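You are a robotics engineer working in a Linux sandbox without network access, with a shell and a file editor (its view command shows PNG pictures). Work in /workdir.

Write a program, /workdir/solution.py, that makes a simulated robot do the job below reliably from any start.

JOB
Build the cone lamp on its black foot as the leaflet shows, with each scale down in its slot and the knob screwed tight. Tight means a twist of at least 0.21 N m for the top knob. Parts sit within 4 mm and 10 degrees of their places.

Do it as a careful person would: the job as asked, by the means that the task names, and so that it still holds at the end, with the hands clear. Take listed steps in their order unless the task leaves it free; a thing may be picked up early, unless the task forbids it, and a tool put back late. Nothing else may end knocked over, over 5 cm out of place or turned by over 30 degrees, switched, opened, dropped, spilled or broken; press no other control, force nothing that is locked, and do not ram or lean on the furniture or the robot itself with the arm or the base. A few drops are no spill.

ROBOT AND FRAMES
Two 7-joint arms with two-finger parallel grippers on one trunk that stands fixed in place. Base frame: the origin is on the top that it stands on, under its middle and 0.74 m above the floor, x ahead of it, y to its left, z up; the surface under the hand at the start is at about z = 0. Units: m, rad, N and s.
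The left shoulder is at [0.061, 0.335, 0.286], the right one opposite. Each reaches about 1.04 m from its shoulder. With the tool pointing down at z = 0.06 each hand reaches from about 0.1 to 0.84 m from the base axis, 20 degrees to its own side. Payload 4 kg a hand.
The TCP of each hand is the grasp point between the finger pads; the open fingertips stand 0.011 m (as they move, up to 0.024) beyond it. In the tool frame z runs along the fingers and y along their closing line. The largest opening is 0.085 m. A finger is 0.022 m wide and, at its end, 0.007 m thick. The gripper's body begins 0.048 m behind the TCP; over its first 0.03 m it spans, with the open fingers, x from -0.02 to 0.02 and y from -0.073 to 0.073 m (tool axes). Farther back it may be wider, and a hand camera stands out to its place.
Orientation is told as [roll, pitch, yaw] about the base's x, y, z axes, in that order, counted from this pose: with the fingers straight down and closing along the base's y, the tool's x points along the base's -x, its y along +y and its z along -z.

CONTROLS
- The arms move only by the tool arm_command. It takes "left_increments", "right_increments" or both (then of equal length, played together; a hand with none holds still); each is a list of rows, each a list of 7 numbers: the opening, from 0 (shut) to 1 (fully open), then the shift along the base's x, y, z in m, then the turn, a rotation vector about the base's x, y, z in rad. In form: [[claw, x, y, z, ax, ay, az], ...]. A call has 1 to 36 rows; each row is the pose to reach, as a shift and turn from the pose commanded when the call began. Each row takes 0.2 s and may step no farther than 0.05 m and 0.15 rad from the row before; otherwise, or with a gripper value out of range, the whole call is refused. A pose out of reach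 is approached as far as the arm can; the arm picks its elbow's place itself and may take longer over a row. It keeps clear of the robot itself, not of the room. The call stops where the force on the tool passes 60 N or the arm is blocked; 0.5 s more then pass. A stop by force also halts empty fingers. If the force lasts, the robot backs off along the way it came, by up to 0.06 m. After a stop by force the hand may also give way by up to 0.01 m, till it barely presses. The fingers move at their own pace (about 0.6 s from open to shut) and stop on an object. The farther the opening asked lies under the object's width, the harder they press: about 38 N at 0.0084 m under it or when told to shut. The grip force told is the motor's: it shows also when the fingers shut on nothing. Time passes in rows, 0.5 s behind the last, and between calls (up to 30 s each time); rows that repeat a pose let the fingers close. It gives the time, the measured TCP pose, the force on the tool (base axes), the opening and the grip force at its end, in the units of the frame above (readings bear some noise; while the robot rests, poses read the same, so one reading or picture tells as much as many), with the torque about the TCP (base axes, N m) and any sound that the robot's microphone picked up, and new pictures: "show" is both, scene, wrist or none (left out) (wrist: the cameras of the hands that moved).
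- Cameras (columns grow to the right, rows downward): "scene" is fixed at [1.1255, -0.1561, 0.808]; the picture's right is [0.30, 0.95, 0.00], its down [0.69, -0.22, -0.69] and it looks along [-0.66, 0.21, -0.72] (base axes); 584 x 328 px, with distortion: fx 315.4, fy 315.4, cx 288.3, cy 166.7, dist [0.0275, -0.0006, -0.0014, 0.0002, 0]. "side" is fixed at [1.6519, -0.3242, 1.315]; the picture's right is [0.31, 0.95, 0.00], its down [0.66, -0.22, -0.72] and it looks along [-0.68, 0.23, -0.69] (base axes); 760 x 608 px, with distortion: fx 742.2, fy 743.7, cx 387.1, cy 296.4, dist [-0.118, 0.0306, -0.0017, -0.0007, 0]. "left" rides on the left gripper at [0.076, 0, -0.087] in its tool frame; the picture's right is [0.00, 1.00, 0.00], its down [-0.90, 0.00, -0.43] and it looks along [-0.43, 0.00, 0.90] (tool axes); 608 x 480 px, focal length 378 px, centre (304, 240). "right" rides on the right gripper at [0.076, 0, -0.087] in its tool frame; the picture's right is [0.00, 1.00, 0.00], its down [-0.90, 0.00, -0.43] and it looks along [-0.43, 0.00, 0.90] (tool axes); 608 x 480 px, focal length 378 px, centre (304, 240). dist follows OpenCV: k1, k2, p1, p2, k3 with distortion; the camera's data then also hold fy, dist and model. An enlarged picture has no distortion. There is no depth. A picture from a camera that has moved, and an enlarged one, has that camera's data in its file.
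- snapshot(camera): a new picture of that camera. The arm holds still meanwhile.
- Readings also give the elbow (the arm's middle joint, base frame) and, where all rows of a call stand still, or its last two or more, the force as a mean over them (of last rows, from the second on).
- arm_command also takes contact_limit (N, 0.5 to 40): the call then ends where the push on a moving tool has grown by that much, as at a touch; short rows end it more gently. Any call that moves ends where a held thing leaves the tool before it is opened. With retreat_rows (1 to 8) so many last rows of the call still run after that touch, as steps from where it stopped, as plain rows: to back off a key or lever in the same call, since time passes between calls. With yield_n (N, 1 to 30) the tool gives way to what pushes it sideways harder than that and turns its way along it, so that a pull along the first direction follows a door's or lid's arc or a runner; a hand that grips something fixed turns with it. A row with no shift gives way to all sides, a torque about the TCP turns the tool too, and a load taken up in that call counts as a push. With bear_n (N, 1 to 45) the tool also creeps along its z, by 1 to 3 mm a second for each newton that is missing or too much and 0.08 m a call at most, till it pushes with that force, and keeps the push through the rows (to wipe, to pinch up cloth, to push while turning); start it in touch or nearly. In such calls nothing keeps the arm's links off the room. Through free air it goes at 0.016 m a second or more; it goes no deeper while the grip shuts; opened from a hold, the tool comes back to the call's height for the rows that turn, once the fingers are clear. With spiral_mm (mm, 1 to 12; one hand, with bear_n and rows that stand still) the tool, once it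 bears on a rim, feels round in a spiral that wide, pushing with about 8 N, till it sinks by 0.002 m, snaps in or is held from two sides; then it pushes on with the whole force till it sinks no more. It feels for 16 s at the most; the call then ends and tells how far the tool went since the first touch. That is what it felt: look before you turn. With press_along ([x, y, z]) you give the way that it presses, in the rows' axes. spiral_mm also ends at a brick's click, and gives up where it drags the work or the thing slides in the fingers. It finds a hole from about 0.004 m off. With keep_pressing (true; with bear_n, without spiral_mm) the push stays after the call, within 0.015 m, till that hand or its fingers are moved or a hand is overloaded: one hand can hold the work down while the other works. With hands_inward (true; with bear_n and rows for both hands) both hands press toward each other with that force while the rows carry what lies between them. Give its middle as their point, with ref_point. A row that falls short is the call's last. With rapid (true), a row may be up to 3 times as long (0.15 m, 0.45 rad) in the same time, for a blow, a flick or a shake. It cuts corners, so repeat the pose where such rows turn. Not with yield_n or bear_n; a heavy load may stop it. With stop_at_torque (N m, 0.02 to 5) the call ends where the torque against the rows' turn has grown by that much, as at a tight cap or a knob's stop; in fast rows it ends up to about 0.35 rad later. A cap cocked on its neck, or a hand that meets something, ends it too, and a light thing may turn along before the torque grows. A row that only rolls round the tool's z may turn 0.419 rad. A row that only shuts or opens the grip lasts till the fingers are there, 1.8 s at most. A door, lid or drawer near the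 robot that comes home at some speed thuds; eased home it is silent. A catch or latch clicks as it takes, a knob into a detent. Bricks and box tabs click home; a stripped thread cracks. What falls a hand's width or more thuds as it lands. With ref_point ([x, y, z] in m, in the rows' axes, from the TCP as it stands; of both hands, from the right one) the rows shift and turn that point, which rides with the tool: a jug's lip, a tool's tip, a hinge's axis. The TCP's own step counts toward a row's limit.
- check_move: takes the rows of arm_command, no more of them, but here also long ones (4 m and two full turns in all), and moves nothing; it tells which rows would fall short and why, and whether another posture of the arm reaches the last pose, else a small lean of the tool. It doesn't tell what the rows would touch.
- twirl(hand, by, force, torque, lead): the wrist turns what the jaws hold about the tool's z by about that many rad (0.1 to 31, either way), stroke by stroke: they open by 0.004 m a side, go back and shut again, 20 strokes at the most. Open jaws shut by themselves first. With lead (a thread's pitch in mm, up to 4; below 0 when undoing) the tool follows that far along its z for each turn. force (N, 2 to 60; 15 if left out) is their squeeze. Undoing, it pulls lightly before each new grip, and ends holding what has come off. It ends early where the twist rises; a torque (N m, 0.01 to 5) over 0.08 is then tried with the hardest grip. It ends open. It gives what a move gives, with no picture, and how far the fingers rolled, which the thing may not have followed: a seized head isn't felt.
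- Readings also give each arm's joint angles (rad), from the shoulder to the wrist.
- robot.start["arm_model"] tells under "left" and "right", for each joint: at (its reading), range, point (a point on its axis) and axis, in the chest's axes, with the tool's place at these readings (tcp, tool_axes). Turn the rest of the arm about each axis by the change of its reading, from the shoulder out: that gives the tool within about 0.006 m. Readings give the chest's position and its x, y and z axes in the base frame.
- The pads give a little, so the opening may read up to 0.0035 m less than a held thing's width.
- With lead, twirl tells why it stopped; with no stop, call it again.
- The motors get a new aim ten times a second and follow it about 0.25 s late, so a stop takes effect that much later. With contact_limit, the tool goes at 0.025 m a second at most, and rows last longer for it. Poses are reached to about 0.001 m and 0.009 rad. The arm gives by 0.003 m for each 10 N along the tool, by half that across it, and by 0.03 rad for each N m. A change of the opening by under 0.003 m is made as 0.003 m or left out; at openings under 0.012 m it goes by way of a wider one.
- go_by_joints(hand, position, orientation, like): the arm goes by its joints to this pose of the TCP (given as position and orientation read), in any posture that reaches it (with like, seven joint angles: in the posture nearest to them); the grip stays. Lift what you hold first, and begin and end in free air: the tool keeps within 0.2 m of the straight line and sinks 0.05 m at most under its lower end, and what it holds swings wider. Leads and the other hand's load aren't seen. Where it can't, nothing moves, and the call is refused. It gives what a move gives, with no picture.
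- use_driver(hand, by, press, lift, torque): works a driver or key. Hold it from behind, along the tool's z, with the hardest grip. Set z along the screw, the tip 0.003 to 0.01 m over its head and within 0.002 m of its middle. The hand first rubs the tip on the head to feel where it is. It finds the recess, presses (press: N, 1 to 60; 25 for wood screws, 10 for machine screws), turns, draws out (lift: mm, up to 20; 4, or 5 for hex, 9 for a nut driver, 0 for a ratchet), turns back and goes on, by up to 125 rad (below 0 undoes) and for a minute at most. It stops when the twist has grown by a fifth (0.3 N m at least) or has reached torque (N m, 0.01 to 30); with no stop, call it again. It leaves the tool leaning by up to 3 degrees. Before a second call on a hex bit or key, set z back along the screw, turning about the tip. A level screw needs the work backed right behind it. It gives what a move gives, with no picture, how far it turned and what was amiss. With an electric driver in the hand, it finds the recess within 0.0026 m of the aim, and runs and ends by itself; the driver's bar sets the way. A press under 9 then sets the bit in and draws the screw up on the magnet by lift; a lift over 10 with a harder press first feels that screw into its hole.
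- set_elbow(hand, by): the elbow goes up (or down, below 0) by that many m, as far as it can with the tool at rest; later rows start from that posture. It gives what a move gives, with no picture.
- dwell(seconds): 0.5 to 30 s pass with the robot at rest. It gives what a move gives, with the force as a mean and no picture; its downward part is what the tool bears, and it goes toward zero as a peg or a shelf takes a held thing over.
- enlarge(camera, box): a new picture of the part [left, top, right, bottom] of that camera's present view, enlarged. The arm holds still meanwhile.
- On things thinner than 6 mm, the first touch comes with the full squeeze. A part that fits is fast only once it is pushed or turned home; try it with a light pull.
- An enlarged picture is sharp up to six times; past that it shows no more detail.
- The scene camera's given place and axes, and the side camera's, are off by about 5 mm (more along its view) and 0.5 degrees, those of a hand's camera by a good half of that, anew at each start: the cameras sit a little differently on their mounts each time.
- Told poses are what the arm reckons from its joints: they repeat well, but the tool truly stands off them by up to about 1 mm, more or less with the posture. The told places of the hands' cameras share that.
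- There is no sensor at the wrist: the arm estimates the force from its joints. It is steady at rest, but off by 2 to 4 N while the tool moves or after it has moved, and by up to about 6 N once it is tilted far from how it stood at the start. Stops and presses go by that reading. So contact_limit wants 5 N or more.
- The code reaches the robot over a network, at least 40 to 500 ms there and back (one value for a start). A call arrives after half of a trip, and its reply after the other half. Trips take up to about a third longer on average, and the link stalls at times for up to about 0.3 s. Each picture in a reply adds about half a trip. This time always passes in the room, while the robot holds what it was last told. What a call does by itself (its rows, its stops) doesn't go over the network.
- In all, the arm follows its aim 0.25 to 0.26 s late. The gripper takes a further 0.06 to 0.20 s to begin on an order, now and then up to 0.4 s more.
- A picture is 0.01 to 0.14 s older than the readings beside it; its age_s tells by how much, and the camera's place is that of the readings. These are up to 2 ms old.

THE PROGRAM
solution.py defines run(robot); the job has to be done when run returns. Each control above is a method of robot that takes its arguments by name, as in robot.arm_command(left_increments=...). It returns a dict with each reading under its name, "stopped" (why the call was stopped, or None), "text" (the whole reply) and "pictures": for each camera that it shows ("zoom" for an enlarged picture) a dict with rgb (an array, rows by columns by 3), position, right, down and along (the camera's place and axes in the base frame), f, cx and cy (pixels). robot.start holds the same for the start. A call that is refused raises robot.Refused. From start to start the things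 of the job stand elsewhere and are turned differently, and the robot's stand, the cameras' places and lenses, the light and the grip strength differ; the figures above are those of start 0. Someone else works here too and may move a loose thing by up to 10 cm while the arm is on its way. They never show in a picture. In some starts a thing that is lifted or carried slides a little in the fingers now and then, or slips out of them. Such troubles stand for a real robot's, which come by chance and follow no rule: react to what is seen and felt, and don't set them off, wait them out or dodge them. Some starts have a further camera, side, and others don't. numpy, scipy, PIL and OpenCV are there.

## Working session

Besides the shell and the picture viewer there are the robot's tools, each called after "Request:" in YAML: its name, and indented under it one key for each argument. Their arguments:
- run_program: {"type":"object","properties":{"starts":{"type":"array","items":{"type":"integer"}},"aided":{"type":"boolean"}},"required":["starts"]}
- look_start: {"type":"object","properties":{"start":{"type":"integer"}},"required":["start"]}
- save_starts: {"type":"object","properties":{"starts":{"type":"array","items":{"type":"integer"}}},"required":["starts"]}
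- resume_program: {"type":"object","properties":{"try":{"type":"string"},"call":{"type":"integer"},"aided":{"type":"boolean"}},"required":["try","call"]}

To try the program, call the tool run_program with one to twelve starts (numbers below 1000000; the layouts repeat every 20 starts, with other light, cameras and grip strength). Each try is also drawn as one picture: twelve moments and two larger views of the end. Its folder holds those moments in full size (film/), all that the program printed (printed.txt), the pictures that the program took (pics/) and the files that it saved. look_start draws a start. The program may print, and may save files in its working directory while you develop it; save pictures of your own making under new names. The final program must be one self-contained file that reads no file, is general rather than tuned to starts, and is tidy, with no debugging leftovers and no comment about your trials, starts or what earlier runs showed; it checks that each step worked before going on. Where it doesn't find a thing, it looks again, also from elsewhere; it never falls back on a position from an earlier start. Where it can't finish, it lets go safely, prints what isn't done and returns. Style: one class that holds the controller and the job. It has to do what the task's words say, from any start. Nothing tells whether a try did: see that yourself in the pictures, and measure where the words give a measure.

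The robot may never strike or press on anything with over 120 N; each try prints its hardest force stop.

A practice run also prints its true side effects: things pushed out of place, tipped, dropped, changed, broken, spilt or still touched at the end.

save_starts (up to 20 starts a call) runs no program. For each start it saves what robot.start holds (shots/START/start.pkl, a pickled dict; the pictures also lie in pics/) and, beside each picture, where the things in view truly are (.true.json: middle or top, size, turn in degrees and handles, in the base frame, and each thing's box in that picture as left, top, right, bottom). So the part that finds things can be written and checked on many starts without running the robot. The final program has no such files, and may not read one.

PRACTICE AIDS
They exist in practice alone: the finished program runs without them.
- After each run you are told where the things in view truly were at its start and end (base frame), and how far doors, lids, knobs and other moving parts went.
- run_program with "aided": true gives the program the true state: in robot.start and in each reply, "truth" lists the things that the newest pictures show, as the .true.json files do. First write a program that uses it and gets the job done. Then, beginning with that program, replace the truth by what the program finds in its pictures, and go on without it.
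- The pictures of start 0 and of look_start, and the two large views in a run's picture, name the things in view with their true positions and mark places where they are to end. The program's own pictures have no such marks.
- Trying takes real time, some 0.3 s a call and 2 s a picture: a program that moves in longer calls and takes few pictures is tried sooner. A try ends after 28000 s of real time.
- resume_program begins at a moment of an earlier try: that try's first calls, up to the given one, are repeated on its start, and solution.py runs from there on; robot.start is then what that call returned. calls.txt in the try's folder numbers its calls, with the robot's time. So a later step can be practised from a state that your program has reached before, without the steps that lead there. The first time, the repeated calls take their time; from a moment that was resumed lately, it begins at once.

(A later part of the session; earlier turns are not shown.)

```bash
cd /workdir && cat src/d_arm.py && sed -n 1,400p src/e_job.py
```

```text
# ---------------------------------------------------------------- the arm, with its elbow up

UPPER_ARM, FOREARM, WRIST = 0.421, 0.3143, 0.3095
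ARM_BALLS = np.tile([0, 0, 0, 0.05, 0.04], (5, 1))
ELBOW_UP = [0, 0.2, 0, 1.4, 0, 1.6, 0.4]


def forearm_axes(wrist):
    """The forearm's frame for a wrist given from the shoulder as (azimuth, distance, height)."""
    azimuth, out, up = np.moveaxis(wrist, -1, 0)
    span = np.hypot(out, up)
    bend = np.arccos(np.clip((span ** 2 + FOREARM ** 2 - UPPER_ARM ** 2) / (2 * span * FOREARM), -1, 1))
    return pose(rz=azimuth) @ pose(ry=np.pi / 2 - np.arctan2(up, out) + bend) @ pose(rz=np.pi)


def posture(shoulder, T):
    """For tool poses: the wrist's azimuth, distance and height, and its three joints' angles."""
    x, y, z = np.moveaxis(T[..., :3, 3] - WRIST * T[..., :3, 2] - shoulder, -1, 0)
    wrist = np.stack([np.arctan2(y, x), np.hypot(x, y), z], -1)
    R = np.swapaxes(forearm_axes(wrist), -1, -2)[..., :3, :3] @ T[..., :3, :3]
    joints = [np.arctan2(-R[..., 1, 2], -R[..., 0, 2]), lean(R), np.arctan2(-R[..., 2, 1], R[..., 2, 0])]
    return np.concatenate([wrist, np.stack(joints, -1)], -1)


def tool_pose(shoulder, six):
    azimuth, out, up, swing, bend, roll = np.moveaxis(six, -1, 0)
    return (pose(*shoulder) @ pose(out * np.cos(azimuth), out * np.sin(azimuth), up) @ forearm_axes(six[..., :3])
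            @ pose(rz=swing) @ pose(ry=-bend) @ pose(rz=roll) @ pose(z=WRIST))


def arm_points(shoulder, T):
    """For tool poses: five points along the upper arm and the forearm."""
    wrist = T[..., :3, 3] - WRIST * T[..., :3, 2]
    elbow = wrist - FOREARM * forearm_axes(posture(shoulder, T)[..., :3])[..., :3, 2]
    return np.stack([elbow + part * (end - elbow)
                     for end, part in ((shoulder, 0.6), (shoulder, 0.4), (shoulder, 0.2), (wrist, 0), (wrist, 0.4))], -2)


def strain(shoulder, T):
    """A cost that grows as poses near the arm's limits, and is infinite beyond them."""
    azimuth, out, up, swing, bend, roll = np.moveaxis(posture(shoulder, T), -1, 0)
    span, across = np.hypot(out, up), -np.sign(shoulder[1]) * azimuth
    spare = np.array([(0.722 - span) / 0.03, (span - 0.255) / 0.03, (out - 0.13) / 0.05, (1.97 - bend) / 0.3,
                      (bend - 0.2) / 0.3, (2.0 - np.abs(swing)) / 1.0, (3.13 - np.abs(roll)) / 0.7,
                      (1.25 - across) / 0.4, (across + 0.8) / 0.3])
    return np.where((spare < 0).any(0), np.inf, (np.maximum(1 - spare, 0) ** 2).sum(0))


def between(A, B, part):
    """The pose, or the poses, that part of the straight way from A to B."""
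    shift, spin = (np.multiply.outer(v, part) for v in (B[:3, 3] - A[:3, 3], twist(inv(A) @ B)[3:]))
    return pose(*shift) @ A @ pose(0, 0, 0, *spin)


def line(A, B, step=0.04, turn=0.12):
    """Poses along the straight way from A to B, without A."""
    change = twist(inv(A) @ B)
    count = int(max(norm(change[:3]) / step, norm(change[3:]) / turn)) + 1
    return between(A, B, np.arange(1, count + 1) / count)


def sweep(shoulder, A, B):
    """Poses from A to B along which the wrist's joints turn evenly and the TCP doesn't sag."""
    parts = np.linspace(0, 1, 200)[:, None]
    six = (1 - parts) * posture(shoulder, A) + parts * posture(shoulder, B)
    for _ in range(3):
        six[:, 2] += np.maximum((1 - parts[:, 0]) * A[2, 3] + parts[:, 0] * B[2, 3] - tool_pose(shoulder, six)[:, 2, 3], 0)
    poses = tool_pose(shoulder, six)
    steps = twist(inv(poses[:-1]) @ poses[1:])
    rows = np.cumsum(np.maximum(length(steps[:, :3]) / 0.04, length(steps[:, 3:]) / 0.12))
    return poses[np.searchsorted(rows, np.linspace(0, rows[-1], int(rows[-1]) + 2)[1:] - 1e-9) + 1]



# ---------------------------------------------------------------- the controller and the job

WIDEST, PLAY, SAFE_HEIGHT = 85 * MM, 11 * MM, 0.25
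OVERVIEWS = [(0, 0.33, 0.22, 170), (0, 0.56, 0.05, 140), (1, 0.66, -0.16, -170)]
SECOND_VIEWS = [(1, 0.47, -0.15, -135), (0, 0.42, 0.12, 135), (0, 0.62, 0.2, 180), (1, 0.68, 0.0, -150)]
POST_VIEWS = [(135, -25, 0.52), (50, -25, 0.42), (135, -30, 0.39), (215, -30, 0.39), (270, -15, 0.39)]
MISSES = [(0, 0), (0, 0), (1.3, 0), (-1.3, 0), (0, 1.3), (0, -1.3)]
TOO_COSTLY, TWIST = 40, 0.35
RESTING = (0.01, 0.01, 0.005, 0.07, 0.07, 0.2)


class Lamp:
    """The controller and the job. A step that fails raises RuntimeError."""

    def __init__(self, robot):
        self.robot, self.readings = robot, dict(robot.start)
        self.hands = [Record(name=name, side=side, shoulder=np.array([0.0605, side * 0.3354, 0.2857]),
                             mount=pose(), opening=WIDEST, load=None, hold=None, grips=None)
                      for name, side in zip(HANDS, (1, -1))]
        for hand in self.hands:
            hand.aim, hand.trust = self.tcp(hand), 1
        self.things, self.kit = [], pose()

    # ------------------------------------------------------------ moving

    def call(self, control, **arguments):
        reply = getattr(self.robot, control)(**arguments)
        self.readings.update(reply)
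        for hand in self.hands:
            if hand.load:
                hand.load.T = self.tcp(hand) @ hand.hold
        return reply

    def tcp(self, hand):
        T = pose(*self.readings[f"{hand.name}_position"])
        T[:3, :3] = Rotation.from_euler("xyz", self.readings[f"{hand.name}_orientation"]).as_matrix()
        return T @ tool()

    def width(self, hand):
        return self.readings[f"{hand.name}_opening"]

    def joints(self, hand):
        return self.readings[f"{hand.name}_joint angles"]

    def move(self, hand, poses, **options):
        """Plays poses and tells whether they ran to their end.

        Rows count from the commanded pose, which no reading tells: it is tracked here, and drawn
        toward the readings after moves through free air.
        """
        poses = np.concatenate([line(a, b, 0.041, 0.125) for a, b in zip([hand.aim, *poses], poses)])
        for chunk in np.array_split(poses, len(poses) // (37 if options else 17) + 1):
            turns = Rotation.from_matrix(chunk[:, :3, :3] @ hand.aim[:3, :3].T).as_rotvec()
            rows = np.c_[np.full(len(chunk), hand.opening / WIDEST), chunk[:, :3, 3] - hand.aim[:3, 3], turns]
            reply = self.call("arm_command", **{f"{hand.name}_increments": rows.tolist()}, **options)
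            miss = twist(inv(chunk[-1]) @ self.tcp(hand))
            if hand.load and ("left the tool" in (reply["stopped"] or "")
                              or self.width(hand) < hand.grips.width - 6 * MM):
                self.lose(hand)
            if reply["stopped"] or "bear_n" in options or norm(miss[:3]) > 8 * MM:
                hand.aim, hand.trust = self.tcp(hand), 1
                return False
            hand.trust = min(hand.trust + (not options), 8)
            hand.aim = chunk[-1] @ pose(*(miss * (not options) / hand.trust))
        return True

    def lose(self, hand):
        """Notes that the load has slipped out, and where it has most likely come to rest."""
        part, hand.load, hand.aim, hand.trust = hand.load, None, self.tcp(hand), 1
        below = [home for home in (part.origin, part.target) if home and norm((home.T - part.T)[:2, 3]) < 0.02]
        part.T, part.seat = (below[0].T, below[0].seat) if below else (pose(z=MAT_TOP - part.T[2, 3]) @ part.T, None)
        raise RuntimeError(f"the {part.shape.name} slipped out of the fingers")

    def feel(self, hand, goal, limit=8, step=4 * MM):
        """Goes straight to a pose unless something is touched on the way."""
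        start, trust, way = hand.aim, hand.trust, goal[:3, 3] - hand.aim[:3, 3]
        arrived = self.move(hand, line(start, goal, step, 0.03), contact_limit=limit)
        if not arrived and "row's line" in (self.readings["stopped"] or ""):
            part = (hand.aim[:3, 3] - start[:3, 3]) @ way / max(way @ way, 1e-9)
            hand.aim, hand.trust = between(start, goal, part), trust
        return arrived

    def glide(self, hand, goal):
        """Goes slowly and straight to a pose nearby."""
        if not self.move(hand, line(hand.aim, goal, 0.012, 0.05)):
            raise RuntimeError(f"the {hand.name} hand was stopped on its way")

    def set_fingers(self, hand, opening):
        hand.opening, aim, trust = float(np.clip(opening, 0, WIDEST)), hand.aim, hand.trust
        if self.move(hand, np.array([aim, aim])):
            hand.aim, hand.trust = aim, trust

    def travel(self, hand, goal, opening=None):
        """Goes to a pose through free air: straight if it is near, else over everything."""
        for other in self.hands:
            if other is not hand or (not hand.load and abs(self.joints(hand)[2]) > 0.8):
                self.park(other)
        self.go(hand, goal, opening)

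    def park(self, hand):
        """Takes a hand out of the way, and sets its elbow upright if that has swung aside."""
        home = pose(0.42, hand.side * 0.42, 0.4) @ tool(hand.side * 170 * DEG)
        if norm(home[:3, 3] - hand.aim[:3, 3]) > 0.03:
            self.go(hand, home)
        if abs(self.joints(hand)[2]) > 0.4:
            with contextlib.suppress(self.robot.Refused):
                self.call("go_by_joints", hand=hand.name, position=list(self.readings[f"{hand.name}_position"]),
                          orientation=list(self.readings[f"{hand.name}_orientation"]), like=ELBOW_UP)
                hand.aim, hand.trust = self.tcp(hand), 1

    def go(self, hand, goal, opening=None):
        start, tree = hand.aim, self.obstacles(hand.load)
        opening = hand.opening if opening is None else opening
        balls = [self.balls(hand, width) for width in (hand.opening, opening)]
        direct = np.concatenate([[start], line(start, goal, 0.015, 0.06)])
        efforts = self.effort(hand, direct, np.vstack(balls), tree)
        if len(direct) < 9 and efforts.max() <= min(efforts[[0, -1]].max(), 4) + 0.5:
            legs = [(direct[1:], opening)]
        else:
            first, last = (self.risen(hand, T, b, tree) for T, b in zip((start, goal), balls))
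            legs = [(line(start, first, 0.03), hand.opening),
                    (np.concatenate([sweep(hand.shoulder, first, last), line(last, goal, 0.025)]), opening)]
        for poses, hand.opening in legs:
            if not self.move(hand, poses):
                raise RuntimeError(f"the {hand.name} hand was stopped on its way")

    def risen(self, hand, T, balls, tree):
        """The pose over T in which the hand and its load pass over everything."""
        outward = unit(np.r_[T[:2, 3] - hand.shoulder[:2], 0])
        choices = []
        for angle, shift in itertools.product((0, 10, -10, 20, 30, 40), (0, -0.05, 0.05)):
            top = pose(*(T[:3, 3] + shift * outward), *(np.cross(outward, (0, 0, 1)) * angle * DEG))
            top[:3, :3] = top[:3, :3] @ T[:3, :3]
            top[2, 3] += max(SAFE_HEIGHT - (carry(top, balls[:, :3])[:, 2] - balls[:, 3]).min(), 0)
            efforts = self.effort(hand, line(T, top, 0.015, 0.06), balls, tree)
            choices.append((np.minimum(efforts, 100).sum() / 3 + abs(angle) / 20 + abs(shift) * 10, top))
        return min(choices, key=lambda choice: choice[0])[1]

    # ------------------------------------------------------------ room

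    def floor(self, points):
        on_mat = (np.abs(carry(inv(self.kit), points)[..., :2]) < (0.42, 0.172)).all(-1)
        return MAT_TOP * on_mat

    def obstacles(self, without=None, scene=None):
        clouds = [carry(thing.T, thing.shape.cloud) for thing in scene or self.things if thing is not without]
        return cKDTree(np.concatenate([np.zeros((1, 3)), *clouds]), balanced_tree=False, compact_nodes=False)

    @staticmethod
    def balls(hand, opening):
        if not hand.load:
            return hand_balls(opening)
        points = carry(hand.hold, thinned(hand.load.shape.cloud, 8 * MM))
        return np.vstack([hand_balls(hand.grips.width), np.c_[points, np.tile([0, 6 * MM], (len(points), 1))]])

    def effort(self, hand, tools, balls, tree):
        """For each tool pose, a cost for straining the arm and for coming close to things."""
        cost = strain(hand.shoulder, tools)
        tools = tools[np.isfinite(cost)]
        centres = np.concatenate([carry(tools, balls[:, :3]), arm_points(hand.shoulder, tools)], 1)
        balls = np.vstack([balls, ARM_BALLS])
        gaps = centres[..., 2] - self.floor(centres)
        for size in np.unique(balls[:, 3] + balls[:, 4]):
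            alike = balls[:, 3] + balls[:, 4] == size
            gaps[:, alike] = np.minimum(gaps[:, alike], tree.query(centres[:, alike], distance_upper_bound=size)[0])
        crowding = np.maximum(1 - (gaps - balls[:, 3]) / balls[:, 4], 0).max(-1, initial=0)
        cost[np.isfinite(cost)] += 5 * crowding ** 2 + 50 * (crowding > 1)
        return cost

    def plans(self, part, goals, rise, grips=None, scene=None):
        """For each goal, the cheapest way to take a part and bring it down there from rise above."""
        grips = grips or part.shape.grips
        grasps, balls = part.T @ grips.tools, hand_balls(grips.width + PLAY)
        everything, others, there = self.obstacles(None, scene), self.obstacles(part, scene), self.obstacles(part)
        lifts = [np.tile([0, 0, 0.045], (len(grasps), 1))]
        if not part.seat:
            lifts.append(-0.075 * unit(grasps[:, :3, 2] * (1, 1, 0)) + (0, 0, 0.012))
        ways = np.array([[k * lift + (0, 0, up) for k, up in ((0, 0), (0.3, 0), (0.6, 0), (1, 0), (1, 0.03), (1, 0.06))]
                         for lift in lifts])
        load = carry(part.T, thinned(part.shape.cloud, 8 * MM))
        gaps = others.query(load + ways[:, 1:, :, None], distance_upper_bound=5 * MM)[0].min((1, 3))
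        scraping = np.where(gaps < 2 * MM, 20, gaps < 5 * MM) * (not part.seat) + np.arange(len(lifts))[:, None]
        best = [Record(cost=np.inf) for _ in goals]
        for hand in self.hands:
            taking = self.effort(hand, pose(*np.moveaxis(ways[:, :4], -1, 0)) @ grasps, balls, everything).max(1)
            taking += scraping + grips.costs + 0.1 * np.abs(posture(hand.shoulder, grasps)[:, 0])
            fit = np.argsort(taking.min(0))[:50]
            tools = pose(z=np.array([0, 0.5, 1]) * rise)[:, None, None] @ goals[:, None] @ grips.tools[fit]
            totals = self.effort(hand, tools, balls, there).max(0) + taking.min(0)[fit]
            totals += 0.1 * np.abs(posture(hand.shoulder, tools[0])[..., 3:] - (0, 1.2, 0)).sum(-1)
            for k, row in enumerate(totals):
                grip = fit[row.argmin()]
                if row.min() < best[k].cost:
                    best[k] = Record(cost=row.min(), hand=hand, grips=grips, grip=grips.tools[grip], index=k,
                                     lift=lifts[taking[:, grip].argmin()][grip])
        return best

    def plan(self, *arguments, **options):
        return min(self.plans(*arguments, **options), key=lambda plan: plan.cost)

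    def free_places(self, part):
        """Upright poses on the mat, well away from everything and from the shade to come."""
        spots = self.kit @ spread(x=(0.22, 0.02), y=(0.12, 0.02))
        crowd = cKDTree(self.obstacles(part, [*self.things, Record(shape=SHADE, T=self.foot.T)]).data[::3, :2])
        far = np.min([length(spots[:, :2, 3] - hand.shoulder[:2]) for hand in self.hands], 0)
        worth = np.minimum(crowd.query(spots[:, :2, 3])[0], 0.12) - 0.5 * np.maximum(far - 0.58, 0)
        best = spots[np.argsort(-worth)[:3], None] @ pose(z=MAT_TOP, rz=np.arange(12) * 30 * DEG)
        return best.reshape(-1, 4, 4)

    # ------------------------------------------------------------ looking

    def look(self, hand, *things, margin=12 * MM):
        """A picture from a hand's camera: all of it, or enlarged round some things."""
        if things:
            eye = Record(T=self.tcp(hand) @ CAMERA @ hand.mount, f=378.0, centre=np.array([304, 240]))
            pixels = project(eye, np.concatenate([carry(thing.T, thing.shape.cloud) for thing in things]))
            border = margin * resolution(eye, things[0].T)
            low = np.clip(pixels.min(0) - border, 0, (508, 400))
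            high = np.clip(pixels.max(0) + border, low + (100, 80), (608, 480))
            picture = self.call("enlarge", camera=hand.name, box=[int(v) for v in (*low, *high)])["pictures"]["zoom"]
        else:
            picture = self.call("snapshot", camera=hand.name)["pictures"][hand.name]
        told = pose(*picture["position"])
        told[:3, :3] = Rotation.from_matrix(np.c_[picture["right"], picture["down"], picture["along"]]).as_matrix()
        return Record(rgb=picture["rgb"], hand=hand, told=told, T=told @ hand.mount, f=picture["f"], slopes={},
                      centre=np.array([picture["cx"], picture["cy"]]) - 0.5,
                      root=cv2.GaussianBlur(np.sqrt(picture["rgb"].astype(np.float32) + 8), (0, 0), 0.8),
                      fingers=carry(self.tcp(hand), finger_faces(self.width(hand))))

    def station(self, hand, x, y, z, yaw, tilt=-25):
        """Puts a hand's camera at a place; with this tilt it looks straight down."""
        T = tool(yaw * DEG, tilt * DEG)
        self.travel(hand, pose(*((x, y, z) - (T @ CAMERA)[:3, 3])) @ T, WIDEST)

    def overviews(self, stations):
        views = []
        for index, x, y, yaw in stations:
            self.station(self.hands[index], x, y, 0.52, yaw)
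            views.append(self.look(self.hands[index]))
        return views

    def screens(self, *without):
        return [carry(thing.T, thing.shape.faces) for thing in self.things if not any(thing is w for w in without)]

    def add(self, shape, T, seat=None):
        self.things.append(Record(shape=shape, T=T, seat=seat, origin=None, target=None,
                                  slots=np.array(getattr(shape, "slots", []))))
        return self.things[-1]

    def seated_on(self, base):
        return [thing for thing in self.things if thing.seat is base]

    def shift(self, base, change):
        """Notes that a thing has moved, and all that sits on it."""
        base.T = change @ base.T
        for thing in self.seated_on(base):
            self.shift(thing, change)

    def calibrate(self, hand):
        """Looks down the post from several sides, to find it and how the camera sits on the hand."""
        views = []
        for yaw, tilt, height in POST_VIEWS:
            self.station(hand, *self.foot.T[:2, 3], height, hand.side * yaw, tilt)
            views.append(self.look(hand, self.foot))
        post, unknowns = self.foot.T, np.zeros(10)
        for reach, turn in ((0.012, 30 * DEG), (0.002, 0)):
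            sightings = []
            for view, (shape, height, step) in itertools.product(views, ((FOOT_RIM, 0.0245, 1.5 * MM),
                                                                         (POST_TIP, HEX_TOP, 0.4 * MM))):
                view.T, tip = view.told @ hand.mount, shape is POST_TIP
                guesses = post @ spread(x=(reach, step), y=(reach, step), rz=(turn * tip, 10 * DEG))
                fit = locate(shape, post, [view], guesses, (0.01, 0.01, 0.01, 1e-4, 1e-4, 0.1 if tip else 1e-4), step)
                if fit.share > 0.4:
                    sightings.append(Record(seen=inv(view.T) @ fit.T @ pose(z=height), told=view.told, height=height,
                                            tip=tip, yaw=heading(inv(self.foot.T) @ fit.T)))
            if min(sum(s.tip == tip for s in sightings) for tip in (True, False)) < 3:
                raise RuntimeError("the post doesn't show clearly")
            unknowns[9] = np.angle(sum(np.exp(6j * s.yaw) for s in sightings if s.tip)) / 6
            unknowns = least_squares(self.post_errors, unknowns, x_scale=1e-3, loss="soft_l1", args=(sightings,)).x
            hand.mount, post = pose(*unknowns[:6]), self.foot.T @ pose(*unknowns[6:9], rz=unknowns[9])
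        self.foot.T = pose(*post[:2, 3], rz=heading(post))

    def post_errors(self, unknowns, sightings):
        mount, post = pose(*unknowns[:6]), self.foot.T @ pose(*unknowns[6:9], rz=unknowns[9])
        errors = [*(unknowns[:3] / (4 * MM)), *(unknowns[3:6] / 0.007), unknowns[8] / (0.3 * MM)]
        for s in sightings:
            due = inv(s.told @ mount) @ post @ pose(z=s.height)
            a, b = due[:3, 3], s.seen[:3, 3]
            errors += [*((unit(a) - unit(b)) * norm(a) / (0.2 * MM)),
                       wrap(6 * heading(inv(s.seen) @ due)) / 0.024 if s.tip else (norm(a) - norm(b)) / (0.5 * MM)]
        return errors

    def find(self, shape, views, level, give, without=None):
        """Searches the views for a shape, and new ones from elsewhere if they don't show it."""
        for stations in ([], SECOND_VIEWS[:2], SECOND_VIEWS[2:]):
            views += self.overviews(stations)
            fit = detect(shape, views, level, give, self.screens(without))
            if merit(fit) > (0.52 if hasattr(shape, "grips") else 0.4):
                break
        if merit(fit) < 0.4:
            raise RuntimeError(f"the {shape.name} was not found")
        return fit.T

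    def survey(self):
        """Finds the foot, the racks with their scales, and the loose parts."""
        self.things = []
        for hand in self.hands:
            self.park(hand)
        views = self.overviews(OVERVIEWS)
        rim = self.find(FOOT_RIM, views, MAT_TOP, (0.01, 0.01, 1e-3, 1e-4, 1e-4, 1e-4))
        self.foot = self.add(FOOT, pose(*rim[:2, 3]))
        for hand in self.hands[::-1]:
            self.calibrate(hand)
            self.station(hand, *self.foot.T[:2, 3], 0.52, hand.side * 135)
            views.append(self.look(hand))
        for view in views:
            view.T = view.told @ view.hand.mount
        self.racks, self.scales, give = [], [], (0.01, 0.01, 1e-3, 0.003, 0.003, 0.1)
        for shape, kind in zip(RACKS, SCALES):
            T = self.find(shape, views, RACK_TOP, give)
            T = max((refine(shape, T @ pose(y=y), views, give, 4 * MM, self.screens()) for y in (0, -0.1, 0.1)),
                    key=merit).T
            self.racks.append(self.add(shape.board, pose(*T[:2, 3], RACK_TOP, rz=heading(T))))
            self.scales.append([self.add(kind, self.racks[-1].T @ slot, self.racks[-1]) for slot in shape.slots])
        along = unit(self.racks[0].T[:3, 3] - self.racks[1].T[:3, 3])
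        self.kit = pose(*(self.racks[0].T[:2, 3] + self.racks[1].T[:2, 3]) / 2, rz=np.arctan2(along[1], along[0]))
        self.add(LEAFLET, self.kit)
        *self.rings, self.sleeve, self.knob = (self.add(shape, self.find(shape, views, MAT_TOP / 2, RESTING))
                                               for shape in (*RINGS, SLEEVE, KNOB))

    def inspect(self, hand, part):
        """Looks closely at a part, and tells whether it is about where it should be."""
        views, screens = [self.look(hand, part)], self.screens(part)
        if part.seat:
            fit = locate(part.shape, part.T, views, part.T @ spread(x=(4 * MM, MM), y=(4 * MM, MM)),
                         (0.003, 0.003, 0.0007, 0.02, 0.04, 0.03), MM, screens)
        else:
            guesses = spread(x=(6 * MM, 1.5 * MM), y=(6 * MM, 1.5 * MM), z=(6 * MM, 3 * MM)) @ part.T
            fit = locate(part.shape, part.T, views, guesses, RESTING, 1.5 * MM, screens)
        if merit(fit) < 0.35:
            return False
        part.T = fit.T
        if part.seat and hasattr(part.seat.shape, "kind") and lean(fit.T) < 2 * DEG:
            slot = inv(part.seat.T) @ fit.T
            part.seat.slots[self.slot_of(part)] = pose(*slot[:2, 3], rz=heading(slot))
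        return True

    @staticmethod
    def slot_of(scale):
        return length((scale.seat.T @ scale.seat.slots - scale.T)[:, :3, 3]).argmin()

    def look_down(self, thing, height):
        """A whole picture from over a thing, taken with a free hand."""
        hand = min(self.hands, key=lambda hand: bool(hand.load) + norm(thing.T[:2, 3] - hand.shoulder[:2]))
        x, y = thing.T[:2, 3] - hand.shoulder[:2]
        spot = hand.shoulder[:2] + unit(np.array([x, y])) * np.clip(np.hypot(x, y), 0.33, 0.65)
        self.station(hand, *spot, height, np.arctan2(-y, -x) / DEG)
        return self.look(hand)

    def look_round(self, point):
        """Whole pictures of a point from the sides that a hand can reach."""
        views, tree = [], self.obstacles()
        for yaw in heading(self.kit) + np.arange(4) * np.pi / 2:
            tools = np.array([tool(yaw + aside, tilt * DEG) @ CAMERA
                              for tilt in (10, 0, -10) for aside in (0.2, -0.2)])
            tools[:, :3, 3] = point - 0.4 * tools[:, :3, 2]
            tools = tools @ inv(CAMERA)
            costs = np.array([self.effort(hand, tools, hand_balls(WIDEST), tree) + np.arange(6) / 2
                              for hand in self.hands])
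            index, best = np.unravel_index(costs.argmin(), costs.shape)
            if costs.min() < TOO_COSTLY:
                self.travel(self.hands[index], tools[best], WIDEST)
                views.append(self.look(self.hands[index]))
        return views

    def search(self, part):
        """Finds a part that is not where it was: on the thing that it sat on, or else loose."""
        if not (part.seat and self.follow(part.seat)):
            part.seat = None
            part.T = self.find(part.shape, [self.look_down(part, 0.42)], MAT_TOP / 2, RESTING, part)

    def follow(self, stand):
        """Finds the foot or a rack anew, with all that sits on it, and tells whether it has moved."""
        while stand.seat:
            stand = stand.seat
        members = [stand, *self.seated_on(stand)]
        members += [scale for member in members[1:] for scale in self.seated_on(member)]
        whole = join(*(moved(inv(stand.T) @ member.T, member.shape) for member in members), name=stand.shape.name)
        guesses = stand.T @ spread(x=(0.11, 5 * MM), y=(0.11, 5 * MM), rz=(0.5, 0.05))
        fit = locate(whole, stand.T, [self.look_down(stand, 0.52)], guesses, (0.01, 0.01, 1e-4, 1e-4, 1e-4, 0.05),
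                     4 * MM, self.screens(*members))
        if merit(fit) < 0.35:
            raise RuntimeError(f"the {stand.shape.name} was not found")
        change = inv(stand.T) @ fit.T
        self.shift(stand, fit.T @ inv(stand.T))
        return norm(change[:2, 3]) + 0.1 * abs(heading(change)) > 3 * MM

    def check_lamp(self, hand, *things, turn=0.0):
```

```bash
cd /workdir && sed -n 400,790p src/e_job.py; cat src/z_run.py
```

```text
    def check_lamp(self, hand, *things, turn=0.0):
        """Finds the lamp's axis by its topmost part, and that part's yaw if it may have turned."""
        top = [self.foot, *self.seated_on(self.foot)][-1]
        view, scales = self.look(hand, top, *things, margin=8 * MM), self.seated_on(top)
        if hasattr(top.shape, "slots"):
            heads = (moved(top.slots[self.slot_of(scale)], HEAD) for scale in scales)
            shape = join(top.shape, *heads, name=top.shape.name)
        else:
            tip = moved(inv(top.T) @ self.foot.T, POST_TIP)
            shape = join(FOOT_RIM if top is self.foot else top.shape, tip, name=top.shape.name)
        guesses = top.T @ spread(x=(3 * MM, MM), y=(3 * MM, MM), rz=(turn, 0.02))
        fit = locate(shape, top.T, [view], guesses, (0.002, 0.002, 0.0004, 0.002, 0.002, turn / 2 + 0.004), MM,
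                     self.screens(top))
        if merit(fit) < 0.18:
            return None
        self.shift(self.foot, pose(*(fit.T - top.T)[:2, 3]))
        self.shift(top, pose(*fit.T[:3, 3], rz=heading(fit.T)) @ inv(top.T) if top.seat else pose())
        return view

    def measure_hold(self, hand, view):
        """Finds how the load sits in the fingers now."""
        part, tcp = hand.load, self.tcp(hand)
        pads = pose(z=fingertip(hand.grips.width) - 6 * MM)
        shape, T, screens = moved(inv(pads) @ hand.hold, part.shape), tcp @ pads, self.screens(part)
        kept = refine(shape, T, [view], (0.0005, 0.0007, 0.0005, 0.01, 0.02, 0.01), 1.5 * MM, screens)
        sunk = pose(z=np.array([0, -8, -16]) * MM)[:, None] @ T
        guesses = (sunk @ spread(x=(6 * MM, MM), z=(6 * MM, 2 * MM), ry=(0.3, 0.03))).reshape(-1, 4, 4)
        slid = locate(shape, T, [view], guesses, (0.003, 0.001, 0.003, 0.02, 0.1, 0.02), MM, screens)
        fit = slid if slid.share > kept.share + 0.12 else kept
        if merit(fit) < 0.3:
            raise RuntimeError(f"the {part.shape.name} doesn't show in the fingers")
        hand.hold = inv(tcp) @ fit.T @ inv(pads) @ hand.hold
        part.T = tcp @ hand.hold

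    # ------------------------------------------------------------ handling

    def take(self, part, goals, rise, grips=None):
        """Picks a part up in a way that suits one of the goals, and gives that plan."""
        for _ in range(6):
            plan = self.plan(part, goals, rise, grips)
            if plan.cost > TOO_COSTLY:
                self.search(part)
                raise RuntimeError(f"there is no way to bring the {part.shape.name} to its place")
            hand, lift, expected = plan.hand, pose(*plan.lift), part.T
            self.travel(hand, lift @ part.T @ plan.grip, plan.grips.width + PLAY)
            if not self.inspect(hand, part):
                self.search(part)
            elif norm(part.T[:3, 3] - expected[:3, 3]) < 8 * MM and lean(inv(expected) @ part.T) < 0.1:
                if self.grasp(hand, part, plan.grips, plan.grip, lift):
                    self.feel(hand, pose(z=12 * MM) @ hand.aim, 30)
                    self.glide(hand, lift @ part.origin.T @ plan.grip)
                    return plan
        raise RuntimeError(f"the {part.shape.name} could not be taken")

    def grasp(self, hand, part, grips, grip, lift):
        """Goes in and shuts the fingers; draws back if the part is not between them."""
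        goal = part.T @ grip
        self.glide(hand, lift @ goal)
        self.feel(hand, goal)
        if norm(self.tcp(hand)[:3, 3] - goal[:3, 3]) < 4 * MM:
            self.set_fingers(hand, grips.width - 10 * MM)
            if -4.5 * MM < self.width(hand) - grips.width < 2 * MM:
                hand.load, hand.hold, hand.grips = part, inv(self.tcp(hand)) @ part.T, grips
                part.origin, part.target, part.seat = Record(T=part.T, seat=part.seat), None, None
                return True
        self.set_fingers(hand, grips.width + PLAY)
        self.glide(hand, lift @ goal)
        return False

    def release(self, hand, seat):
        """Eases off, lets go and draws back."""
        self.feel(hand, pose(z=self.tcp(hand)[2, 3] - hand.aim[2, 3]) @ hand.aim, 30)
        hand.load.seat, hand.load = seat, None
        self.set_fingers(hand, hand.grips.width + PLAY)
        self.feel(hand, pose(z=15 * MM) @ hand.aim, 15)
        self.glide(hand, pose(z=0.035) @ hand.aim)

    def lower(self, hand, goal, entry):
        """Brings the load down through a mouth that it meets at entry above its goal.

        Where it binds, the hand follows the way it is pushed aside. Tells whether it is home.
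        """
        final, height = goal @ inv(hand.hold), entry
        self.glide(hand, pose(z=entry + 3 * MM) @ final)
        for depth, step in ((entry - 7 * MM, 1.5 * MM), (3 * MM, 4 * MM), (-2.5 * MM, 1.5 * MM)):
            stalls = 0
            while height > depth + 1.5 * MM:
                self.feel(hand, pose(z=depth) @ final, 9, step)
                before, height = height, hand.load.T[2, 3] - goal[2, 3]
                if height < max(depth, 0.5 * MM) + 1.8 * MM:
                    break
                stalls += height > before - 0.5 * MM
                if stalls > 2 or height > entry - 0.5 * MM:
                    return False
                final = pose(*(self.tcp(hand) - hand.aim)[:2, 3]) @ final
        return True

    def hover(self, hand, base, place, rise):
        """Holds the load over its place, with both freshly measured, and gives that place's pose."""
        for _ in range(3):
            over = pose(z=rise) @ base.T @ place @ inv(hand.hold)
            if base is self.foot:
                back, side = -unit(over[:3, 0] * (1, 1, 0)), over[:3, 1]
                over = min((pose(*(0.08 * (back + k * side))) @ over for k in (1, -1)),
                           key=lambda T: strain(hand.shoulder, T))
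            self.travel(hand, over)
            if base.seat or base is self.foot:
                view = self.check_lamp(hand, hand.load)
            else:
                view = self.look(hand, hand.load)
            if view:
                self.measure_hold(hand, self.look(hand, hand.load) if base is self.foot else view)
                tools = pose(z=np.array([0, rise])) @ base.T @ place @ inv(hand.hold)
                if self.effort(hand, tools, hand_balls(hand.grips.width), self.obstacles(hand.load)).max() > TOO_COSTLY:
                    raise RuntimeError(f"the {hand.load.shape.name} has slid too far in the fingers")
                self.glide(hand, tools[1])
                hand.load.target = Record(T=base.T @ place, seat=base)
                return base.T @ place
            self.follow(base)
        raise RuntimeError("the lamp doesn't show clearly")

    def put(self, hand, base, place, entry, rise):
        """Fits the load to a place on a thing and lets go; after a miss it looks again and aims aside."""
        part = hand.load
        for aside in MISSES:
            goal = self.hover(hand, base, place, rise)
            if self.lower(hand, pose(*(goal[:3, :2] @ aside * MM)) @ goal, entry):
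                self.release(hand, base)
                part.T = pose(z=part.T[2, 3] - goal[2, 3]) @ goal
                return
            self.feel(hand, pose(z=goal[2, 3] + rise - part.T[2, 3]) @ hand.aim, 30)
        raise RuntimeError(f"the {part.shape.name} doesn't go in")

    def set_down(self, hand, goal):
        """Stands the load on the table."""
        self.travel(hand, pose(z=0.03) @ goal @ inv(hand.hold))
        self.measure_hold(hand, self.look(hand, hand.load))
        self.glide(hand, pose(z=0.012) @ goal @ inv(hand.hold))
        self.feel(hand, pose(z=-3 * MM) @ goal @ inv(hand.hold), 7, 1.5 * MM)
        self.release(hand, None)

    def set_aside(self, part):
        """Stands a part upright on a free piece of the mat; one that is upside down changes hands."""
        places = self.free_places(part)
        barred = self.plan(part, places, 0.03).cost > TOO_COSTLY
        if barred and hasattr(part.shape, "touches"):
            return self.drag(part, places)
        if barred and hasattr(part.shape, "grips_from_below"):
            hand = self.hand_over(part)
        else:
            hand = self.take(part, places, 0.03).hand
        costs = self.effort(hand, places @ inv(hand.hold), hand_balls(hand.grips.width + PLAY), self.obstacles(part))
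        self.set_down(hand, places[costs.argmin()])

    def drag(self, part, places):
        """Draws a ring with the shut fingertips to where it can be taken."""
        start, others, choices = part.T, self.obstacles(part), []
        load = carry(start, thinned(part.shape.cloud, 8 * MM))
        for facing in pose(*start[:3, 3], rz=np.arange(18) * 20 * DEG):
            way = facing[:3, 0]
            if others.query(load + np.outer((0.02, 0.035, 0.05), way)[:, None])[0].min() > 4 * MM:
                part.T = pose(*(0.05 * way)) @ start
                onward = self.plan(part, places, 0.03).cost
                shifts = np.outer(way, (0, 0, 0.025, 0.05, 0.05)) + np.outer((0, 0, 0.02), (1, 0, 0, 0, 1))
                paths = pose(*shifts)[:, None] @ facing @ part.shape.touches
                for hand in self.hands:
                    costs = onward + self.effort(hand, paths, hand_balls(0), others).max(0)
                    choices.append(Record(cost=costs.min(), hand=hand, path=paths[:, costs.argmin()], end=part.T))
        part.T, best = start, min(choices, key=lambda choice: choice.cost, default=Record(cost=np.inf))
        if best.cost > TOO_COSTLY:
            self.search(part)
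            raise RuntimeError(f"there is no way to take the {part.shape.name}")
        self.travel(best.hand, best.path[0], 0)
        if not self.feel(best.hand, pose(z=-0.01) @ best.path[1], 7, 2 * MM):
            self.glide(best.hand, best.end @ inv(start) @ best.hand.aim)
            part.T = best.end
        self.glide(best.hand, pose(z=0.02) @ best.hand.aim)
        self.search(part)

    def hand_over(self, part):
        """Takes a part from below and passes it to the other hand, which it gives."""
        poses = np.concatenate([pose(0.42, 0, 0.4, rx=side * np.pi / 2) @ pose(rz=np.arange(12) * 30 * DEG)
                                for side in (1, -1)])
        plan = self.take(part, poses, 0, part.shape.grips_from_below)
        giver, taker = sorted(self.hands, key=lambda hand: hand is not plan.hand)
        self.travel(giver, poses[plan.index] @ inv(giver.hold))
        self.measure_hold(giver, self.look(giver, part))
        grips = part.shape.turning_grips
        grasps = part.T @ grips.tools
        grip = grips.tools[np.argmin(strain(taker.shoulder, grasps) + np.abs(grasps[:, :3, 1] @ giver.aim[:3, 1]))]
        lift = pose(*(-0.05 * (part.T @ grip)[:3, 2]))
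        self.go(taker, lift @ part.T @ grip, grips.width + PLAY)
        origin = part.origin
        if not (self.inspect(taker, part) and self.grasp(taker, part, grips, grip, lift)):
            raise RuntimeError(f"the {part.shape.name} could not be handed over")
        giver.load, part.origin = None, origin
        self.set_fingers(giver, giver.grips.width + PLAY)
        self.glide(giver, giver.aim @ pose(z=-0.08))
        return taker

    def recover(self):
        """Empties the hands: what they still hold goes back to where it was taken from."""
        for hand in self.hands:
            if hand.load and hand.load.origin.seat:
                origin = hand.load.origin
                self.put(hand, origin.seat, inv(origin.seat.T) @ origin.T, TAB, 0.02)
            elif hand.load:
                self.set_down(hand, hand.load.origin.T)

    def attempt(self, step, *arguments):
        """Runs a step, and begins it anew where it went wrong."""
        for tries_left in range(4, -1, -1):
            try:
                self.recover()
                return step(*arguments)
            except (RuntimeError, self.robot.Refused) as trouble:
                if not tries_left:
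                    raise
                print(f"Trying again: {trouble}.")

    # ------------------------------------------------------------ the steps of the leaflet

    def make_reachable(self, part, goals, rise, limit=TOO_COSTLY, scene=None):
        for bound in (limit, limit, TOO_COSTLY):
            if self.plan(part, goals, rise, scene=scene).cost < bound:
                return
            self.set_aside(part)

    def thread(self, part):
        """Puts the sleeve or a ring on the post, down to what is there already."""
        height = FOOT_TOP + sum(below.shape.height for below in self.seated_on(self.foot) if below is not part)
        places = pose(z=height, rz=np.arange(30, 390, 60 if part.shape.fold else 15) * DEG)
        if part.shape is SLEEVE:
            places = np.concatenate([places, places @ pose(z=SLEEVE.height, rx=np.pi)])
        if part.seat is not self.foot:
            rise = POST_TOP + 0.014 - height
            self.make_reachable(part, self.foot.T @ places, rise)
            plan = self.take(part, self.foot.T @ places, rise)
            self.put(plan.hand, self.foot, places[plan.index], HEX_TOP - height, rise)
        part.T = pose(*self.foot.T[:2, 3], height, rz=heading(part.T))
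        self.things.sort(key=lambda thing: thing is part)
        hand = self.nearest_hand(part)
        self.set_fingers(hand, WIDEST)
        if not self.check_lamp(hand, turn=0.1 * bool(part.shape.fold)):
            part.seat = None
            raise RuntimeError(f"the {part.shape.name} doesn't show on the post")

    def nearest_hand(self, thing):
        return min(self.hands, key=lambda hand: norm((hand.aim - thing.T)[:3, 3]))

    def clear_round_foot(self):
        """Moves the loose parts to which the scales would bar the way."""
        goals = self.foot.T @ pose(z=POST_TOP, rz=np.arange(12) * 30 * DEG)
        later = [thing for thing in self.things if thing is not self.sleeve and thing is not self.rings[0]]
        for part in (*self.rings[1:], self.knob):
            self.make_reachable(part, goals, 0.01, 5, [*later, Record(shape=SHADE, T=self.foot.T)])

    def insert_scale(self, ring, scales):
        """Brings the next scale to a slot of its ring; one that can't go there moves up in its rack first."""
        waiting = [scale for scale in scales if not scale.seat] or [s for s in scales if s.seat is not ring]
        slots = self.vacant(ring)
        if not waiting:
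            return
        costs = np.minimum([[plan.cost for plan in self.plans(scale, ring.T @ slots, 0.02)] for scale in waiting], 100)
        k, slot = min(zip(*linear_sum_assignment(costs)), key=lambda pair: costs[pair])
        scale = waiting[k]
        if costs[k, slot] > TOO_COSTLY:
            return self.move_up(scale, next(r for r in self.racks if r.shape.kind is scale.shape), ring.T @ slots[slot])
        hand = self.take(scale, ring.T @ slots[[slot]], 0.02).hand
        self.put(hand, ring, slots[slot], TAB, 0.02)
        self.set_fingers(hand, WIDEST)
        if not self.confirm(scale, self.check_lamp(hand, scale, turn=0.08) or self.look(hand, scale)):
            raise RuntimeError(f"a {scale.shape.name} doesn't sit in its slot")

    def confirm(self, scale, view):
        """Tells whether a scale shows down in its slot; if it doesn't, it counts as loose."""
        slot = scale.seat.T @ scale.seat.slots[self.slot_of(scale)]
        fit = refine(scale.shape, slot, [view], (0.001, 0.001, 0.003, 0.03, 0.05, 0.03), 2 * MM, self.screens(scale))
        error = inv(slot) @ fit.T
        scale.T = fit.T
        if merit(fit) < 0.3 or norm(error[:3, 3]) > 3 * MM or lean(error) > 6 * DEG:
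            scale.seat = None
        return bool(scale.seat)

    def review(self, ring):
        """Looks at a full ring from above, and tells whether all its scales sit in their slots."""
        hand, scales = self.nearest_hand(ring), self.seated_on(ring)
        self.station(hand, *ring.T[:2, 3], 0.42, hand.side * 135)
        if not self.check_lamp(hand, turn=0.08):
            self.follow(ring)
        view = self.look(hand, *scales)
        return all([self.confirm(scale, view) for scale in scales])

    def fill(self, tier):
        """Brings scales to a ring until all its slots are seen to hold one."""
        ring, scales = self.rings[tier], self.scales[tier]
        for _ in range(3 * len(scales) + 3):
            if len(self.vacant(ring)):
                self.attempt(self.insert_scale, ring, scales)
            elif self.attempt(self.review, ring):
                return
        raise RuntimeError(f"not all {scales[0].shape.name}s sit in their slots")

    def vacant(self, base):
        return np.delete(base.slots, [self.slot_of(scale) for scale in self.seated_on(base)], axis=0)

    def move_up(self, scale, rack, goal):
        """Puts a scale into a slot of its rack from which it can be brought to its goal."""
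        slots = self.vacant(rack)
        onward = [self.plan(Record(shape=scale.shape, T=T, seat=rack), goal[None], 0.02).cost for T in rack.T @ slots]
        slot = slots[np.argmin(np.add(onward, [plan.cost for plan in self.plans(scale, rack.T @ slots, 0.02)]))]
        self.put(self.take(scale, (rack.T @ slot)[None], 0.02).hand, rack, slot, TAB, 0.02)

    def set_knob(self):
        """Slips the knob over the stud, down to where the thread begins."""
        places, rise = pose(z=THREAD_TOP, rz=np.arange(16) * 22.5 * DEG), POST_TOP + 0.014 - THREAD_TOP
        self.make_reachable(self.knob, self.foot.T @ places, rise)
        plan = self.take(self.knob, self.foot.T @ places, rise)
        hand = plan.hand
        for _ in range(4):
            final = self.hover(hand, self.foot, places[plan.index], rise) @ inv(hand.hold)
            self.glide(hand, pose(z=rise - 0.011) @ final)
            self.feel(hand, pose(z=-2 * MM) @ final, 7, 2 * MM)
            if self.knob.T[2, 3] > THREAD_TOP + 3 * MM:
                self.move(hand, np.array([hand.aim] * 3), bear_n=8, spiral_mm=3, press_along=[0, 0, -1])
            if self.knob.T[2, 3] < THREAD_TOP + 3 * MM:
                return self.release(hand, self.foot)
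            self.feel(hand, pose(z=rise) @ final, 30)
        raise RuntimeError("the knob doesn't go over the stud")

    def tighten_knob(self):
        """Turns the knob down until it is seen on its seat and has taken the twist."""
        grips, tight = KNOB.turning_grips, False
        for _ in range(8):
            self.knob.T = pose(*self.knob.T[:3, 3], rz=heading(self.knob.T))
            plan = self.plan(self.knob, self.knob.T[None], 0.03, grips)
            hand, grip = plan.hand, pose(rz=heading(self.knob.T)) @ plan.grip
            self.travel(hand, pose(z=0.03) @ self.knob.T @ plan.grip, grips.width + PLAY)
            if not self.inspect(hand, self.knob):
                self.follow(self.foot)
                continue
            if tight and self.knob.T[2, 3] < HEX_TOP + 2 * MM:
                return
            self.glide(hand, pose(*self.knob.T[:3, 3]) @ grip)
            reply = self.call("twirl", hand=hand.name, by=25, torque=TWIST, lead=1)
            tight = "torque asked for" in (reply["stopped"] or "")
            hand.aim, hand.trust, hand.opening = self.tcp(hand), 1, max(self.width(hand), grips.width + PLAY)
            self.knob.T[2, 3] = max(hand.aim[2, 3] - grip[2, 3], HEX_TOP)
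            self.glide(hand, pose(z=0.03) @ hand.aim @ pose(rz=-0.2 * hand.side * self.joints(hand)[6]))
        raise RuntimeError("the knob is not tight")

    def build(self):
        """Does the job; where it can't go on, it lets go and tells what is left."""
        steps = [("finding the parts", partial(self.attempt, self.survey)),
                 ("making room", partial(self.attempt, self.clear_round_foot)),
                 ("the sleeve", lambda: self.attempt(self.thread, self.sleeve))]
        for tier, (plate, kind) in enumerate(zip(RINGS, SCALES)):
            steps += [(f"the {plate.name}", lambda tier=tier: self.attempt(self.thread, self.rings[tier])),
                      (f"the {kind.name}s", partial(self.fill, tier))]
        steps += [("the knob", partial(self.attempt, self.set_knob)),
                  ("tightening the knob", partial(self.attempt, self.tighten_knob))]
        try:
            while steps:
                steps[0][1]()
                steps.pop(0)
            print("The lamp is built and the knob is tight.")
        except (RuntimeError, self.robot.Refused) as trouble:
            print(f"Stopping: {trouble}. Not done: {', '.join(name for name, _ in steps)}.")
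        self.withdraw()

    def withdraw(self):
        """Leaves both hands empty and clear of everything."""
        for hand in self.hands:
            with contextlib.suppress(RuntimeError, self.robot.Refused):
                self.recover()
            with contextlib.suppress(RuntimeError, self.robot.Refused):
                if hand.load:
                    self.lay_down(hand)
                self.park(hand)

    def lay_down(self, hand):
        """Lowers the load on to a free piece of the mat however it is held, and lets go."""
        place = self.free_places(hand.load)[0]
        over = pose(*(place - hand.load.T)[:2, 3]) @ hand.aim
        over[2, 3] += MAT_TOP + 0.03 - carry(hand.load.T, hand.load.shape.cloud)[:, 2].min()
        self.travel(hand, over)
        self.feel(hand, pose(z=-0.06) @ over)
        self.release(hand, None)


def run(robot):
    cv2.setNumThreads(1)
    Lamp(robot).build()
```

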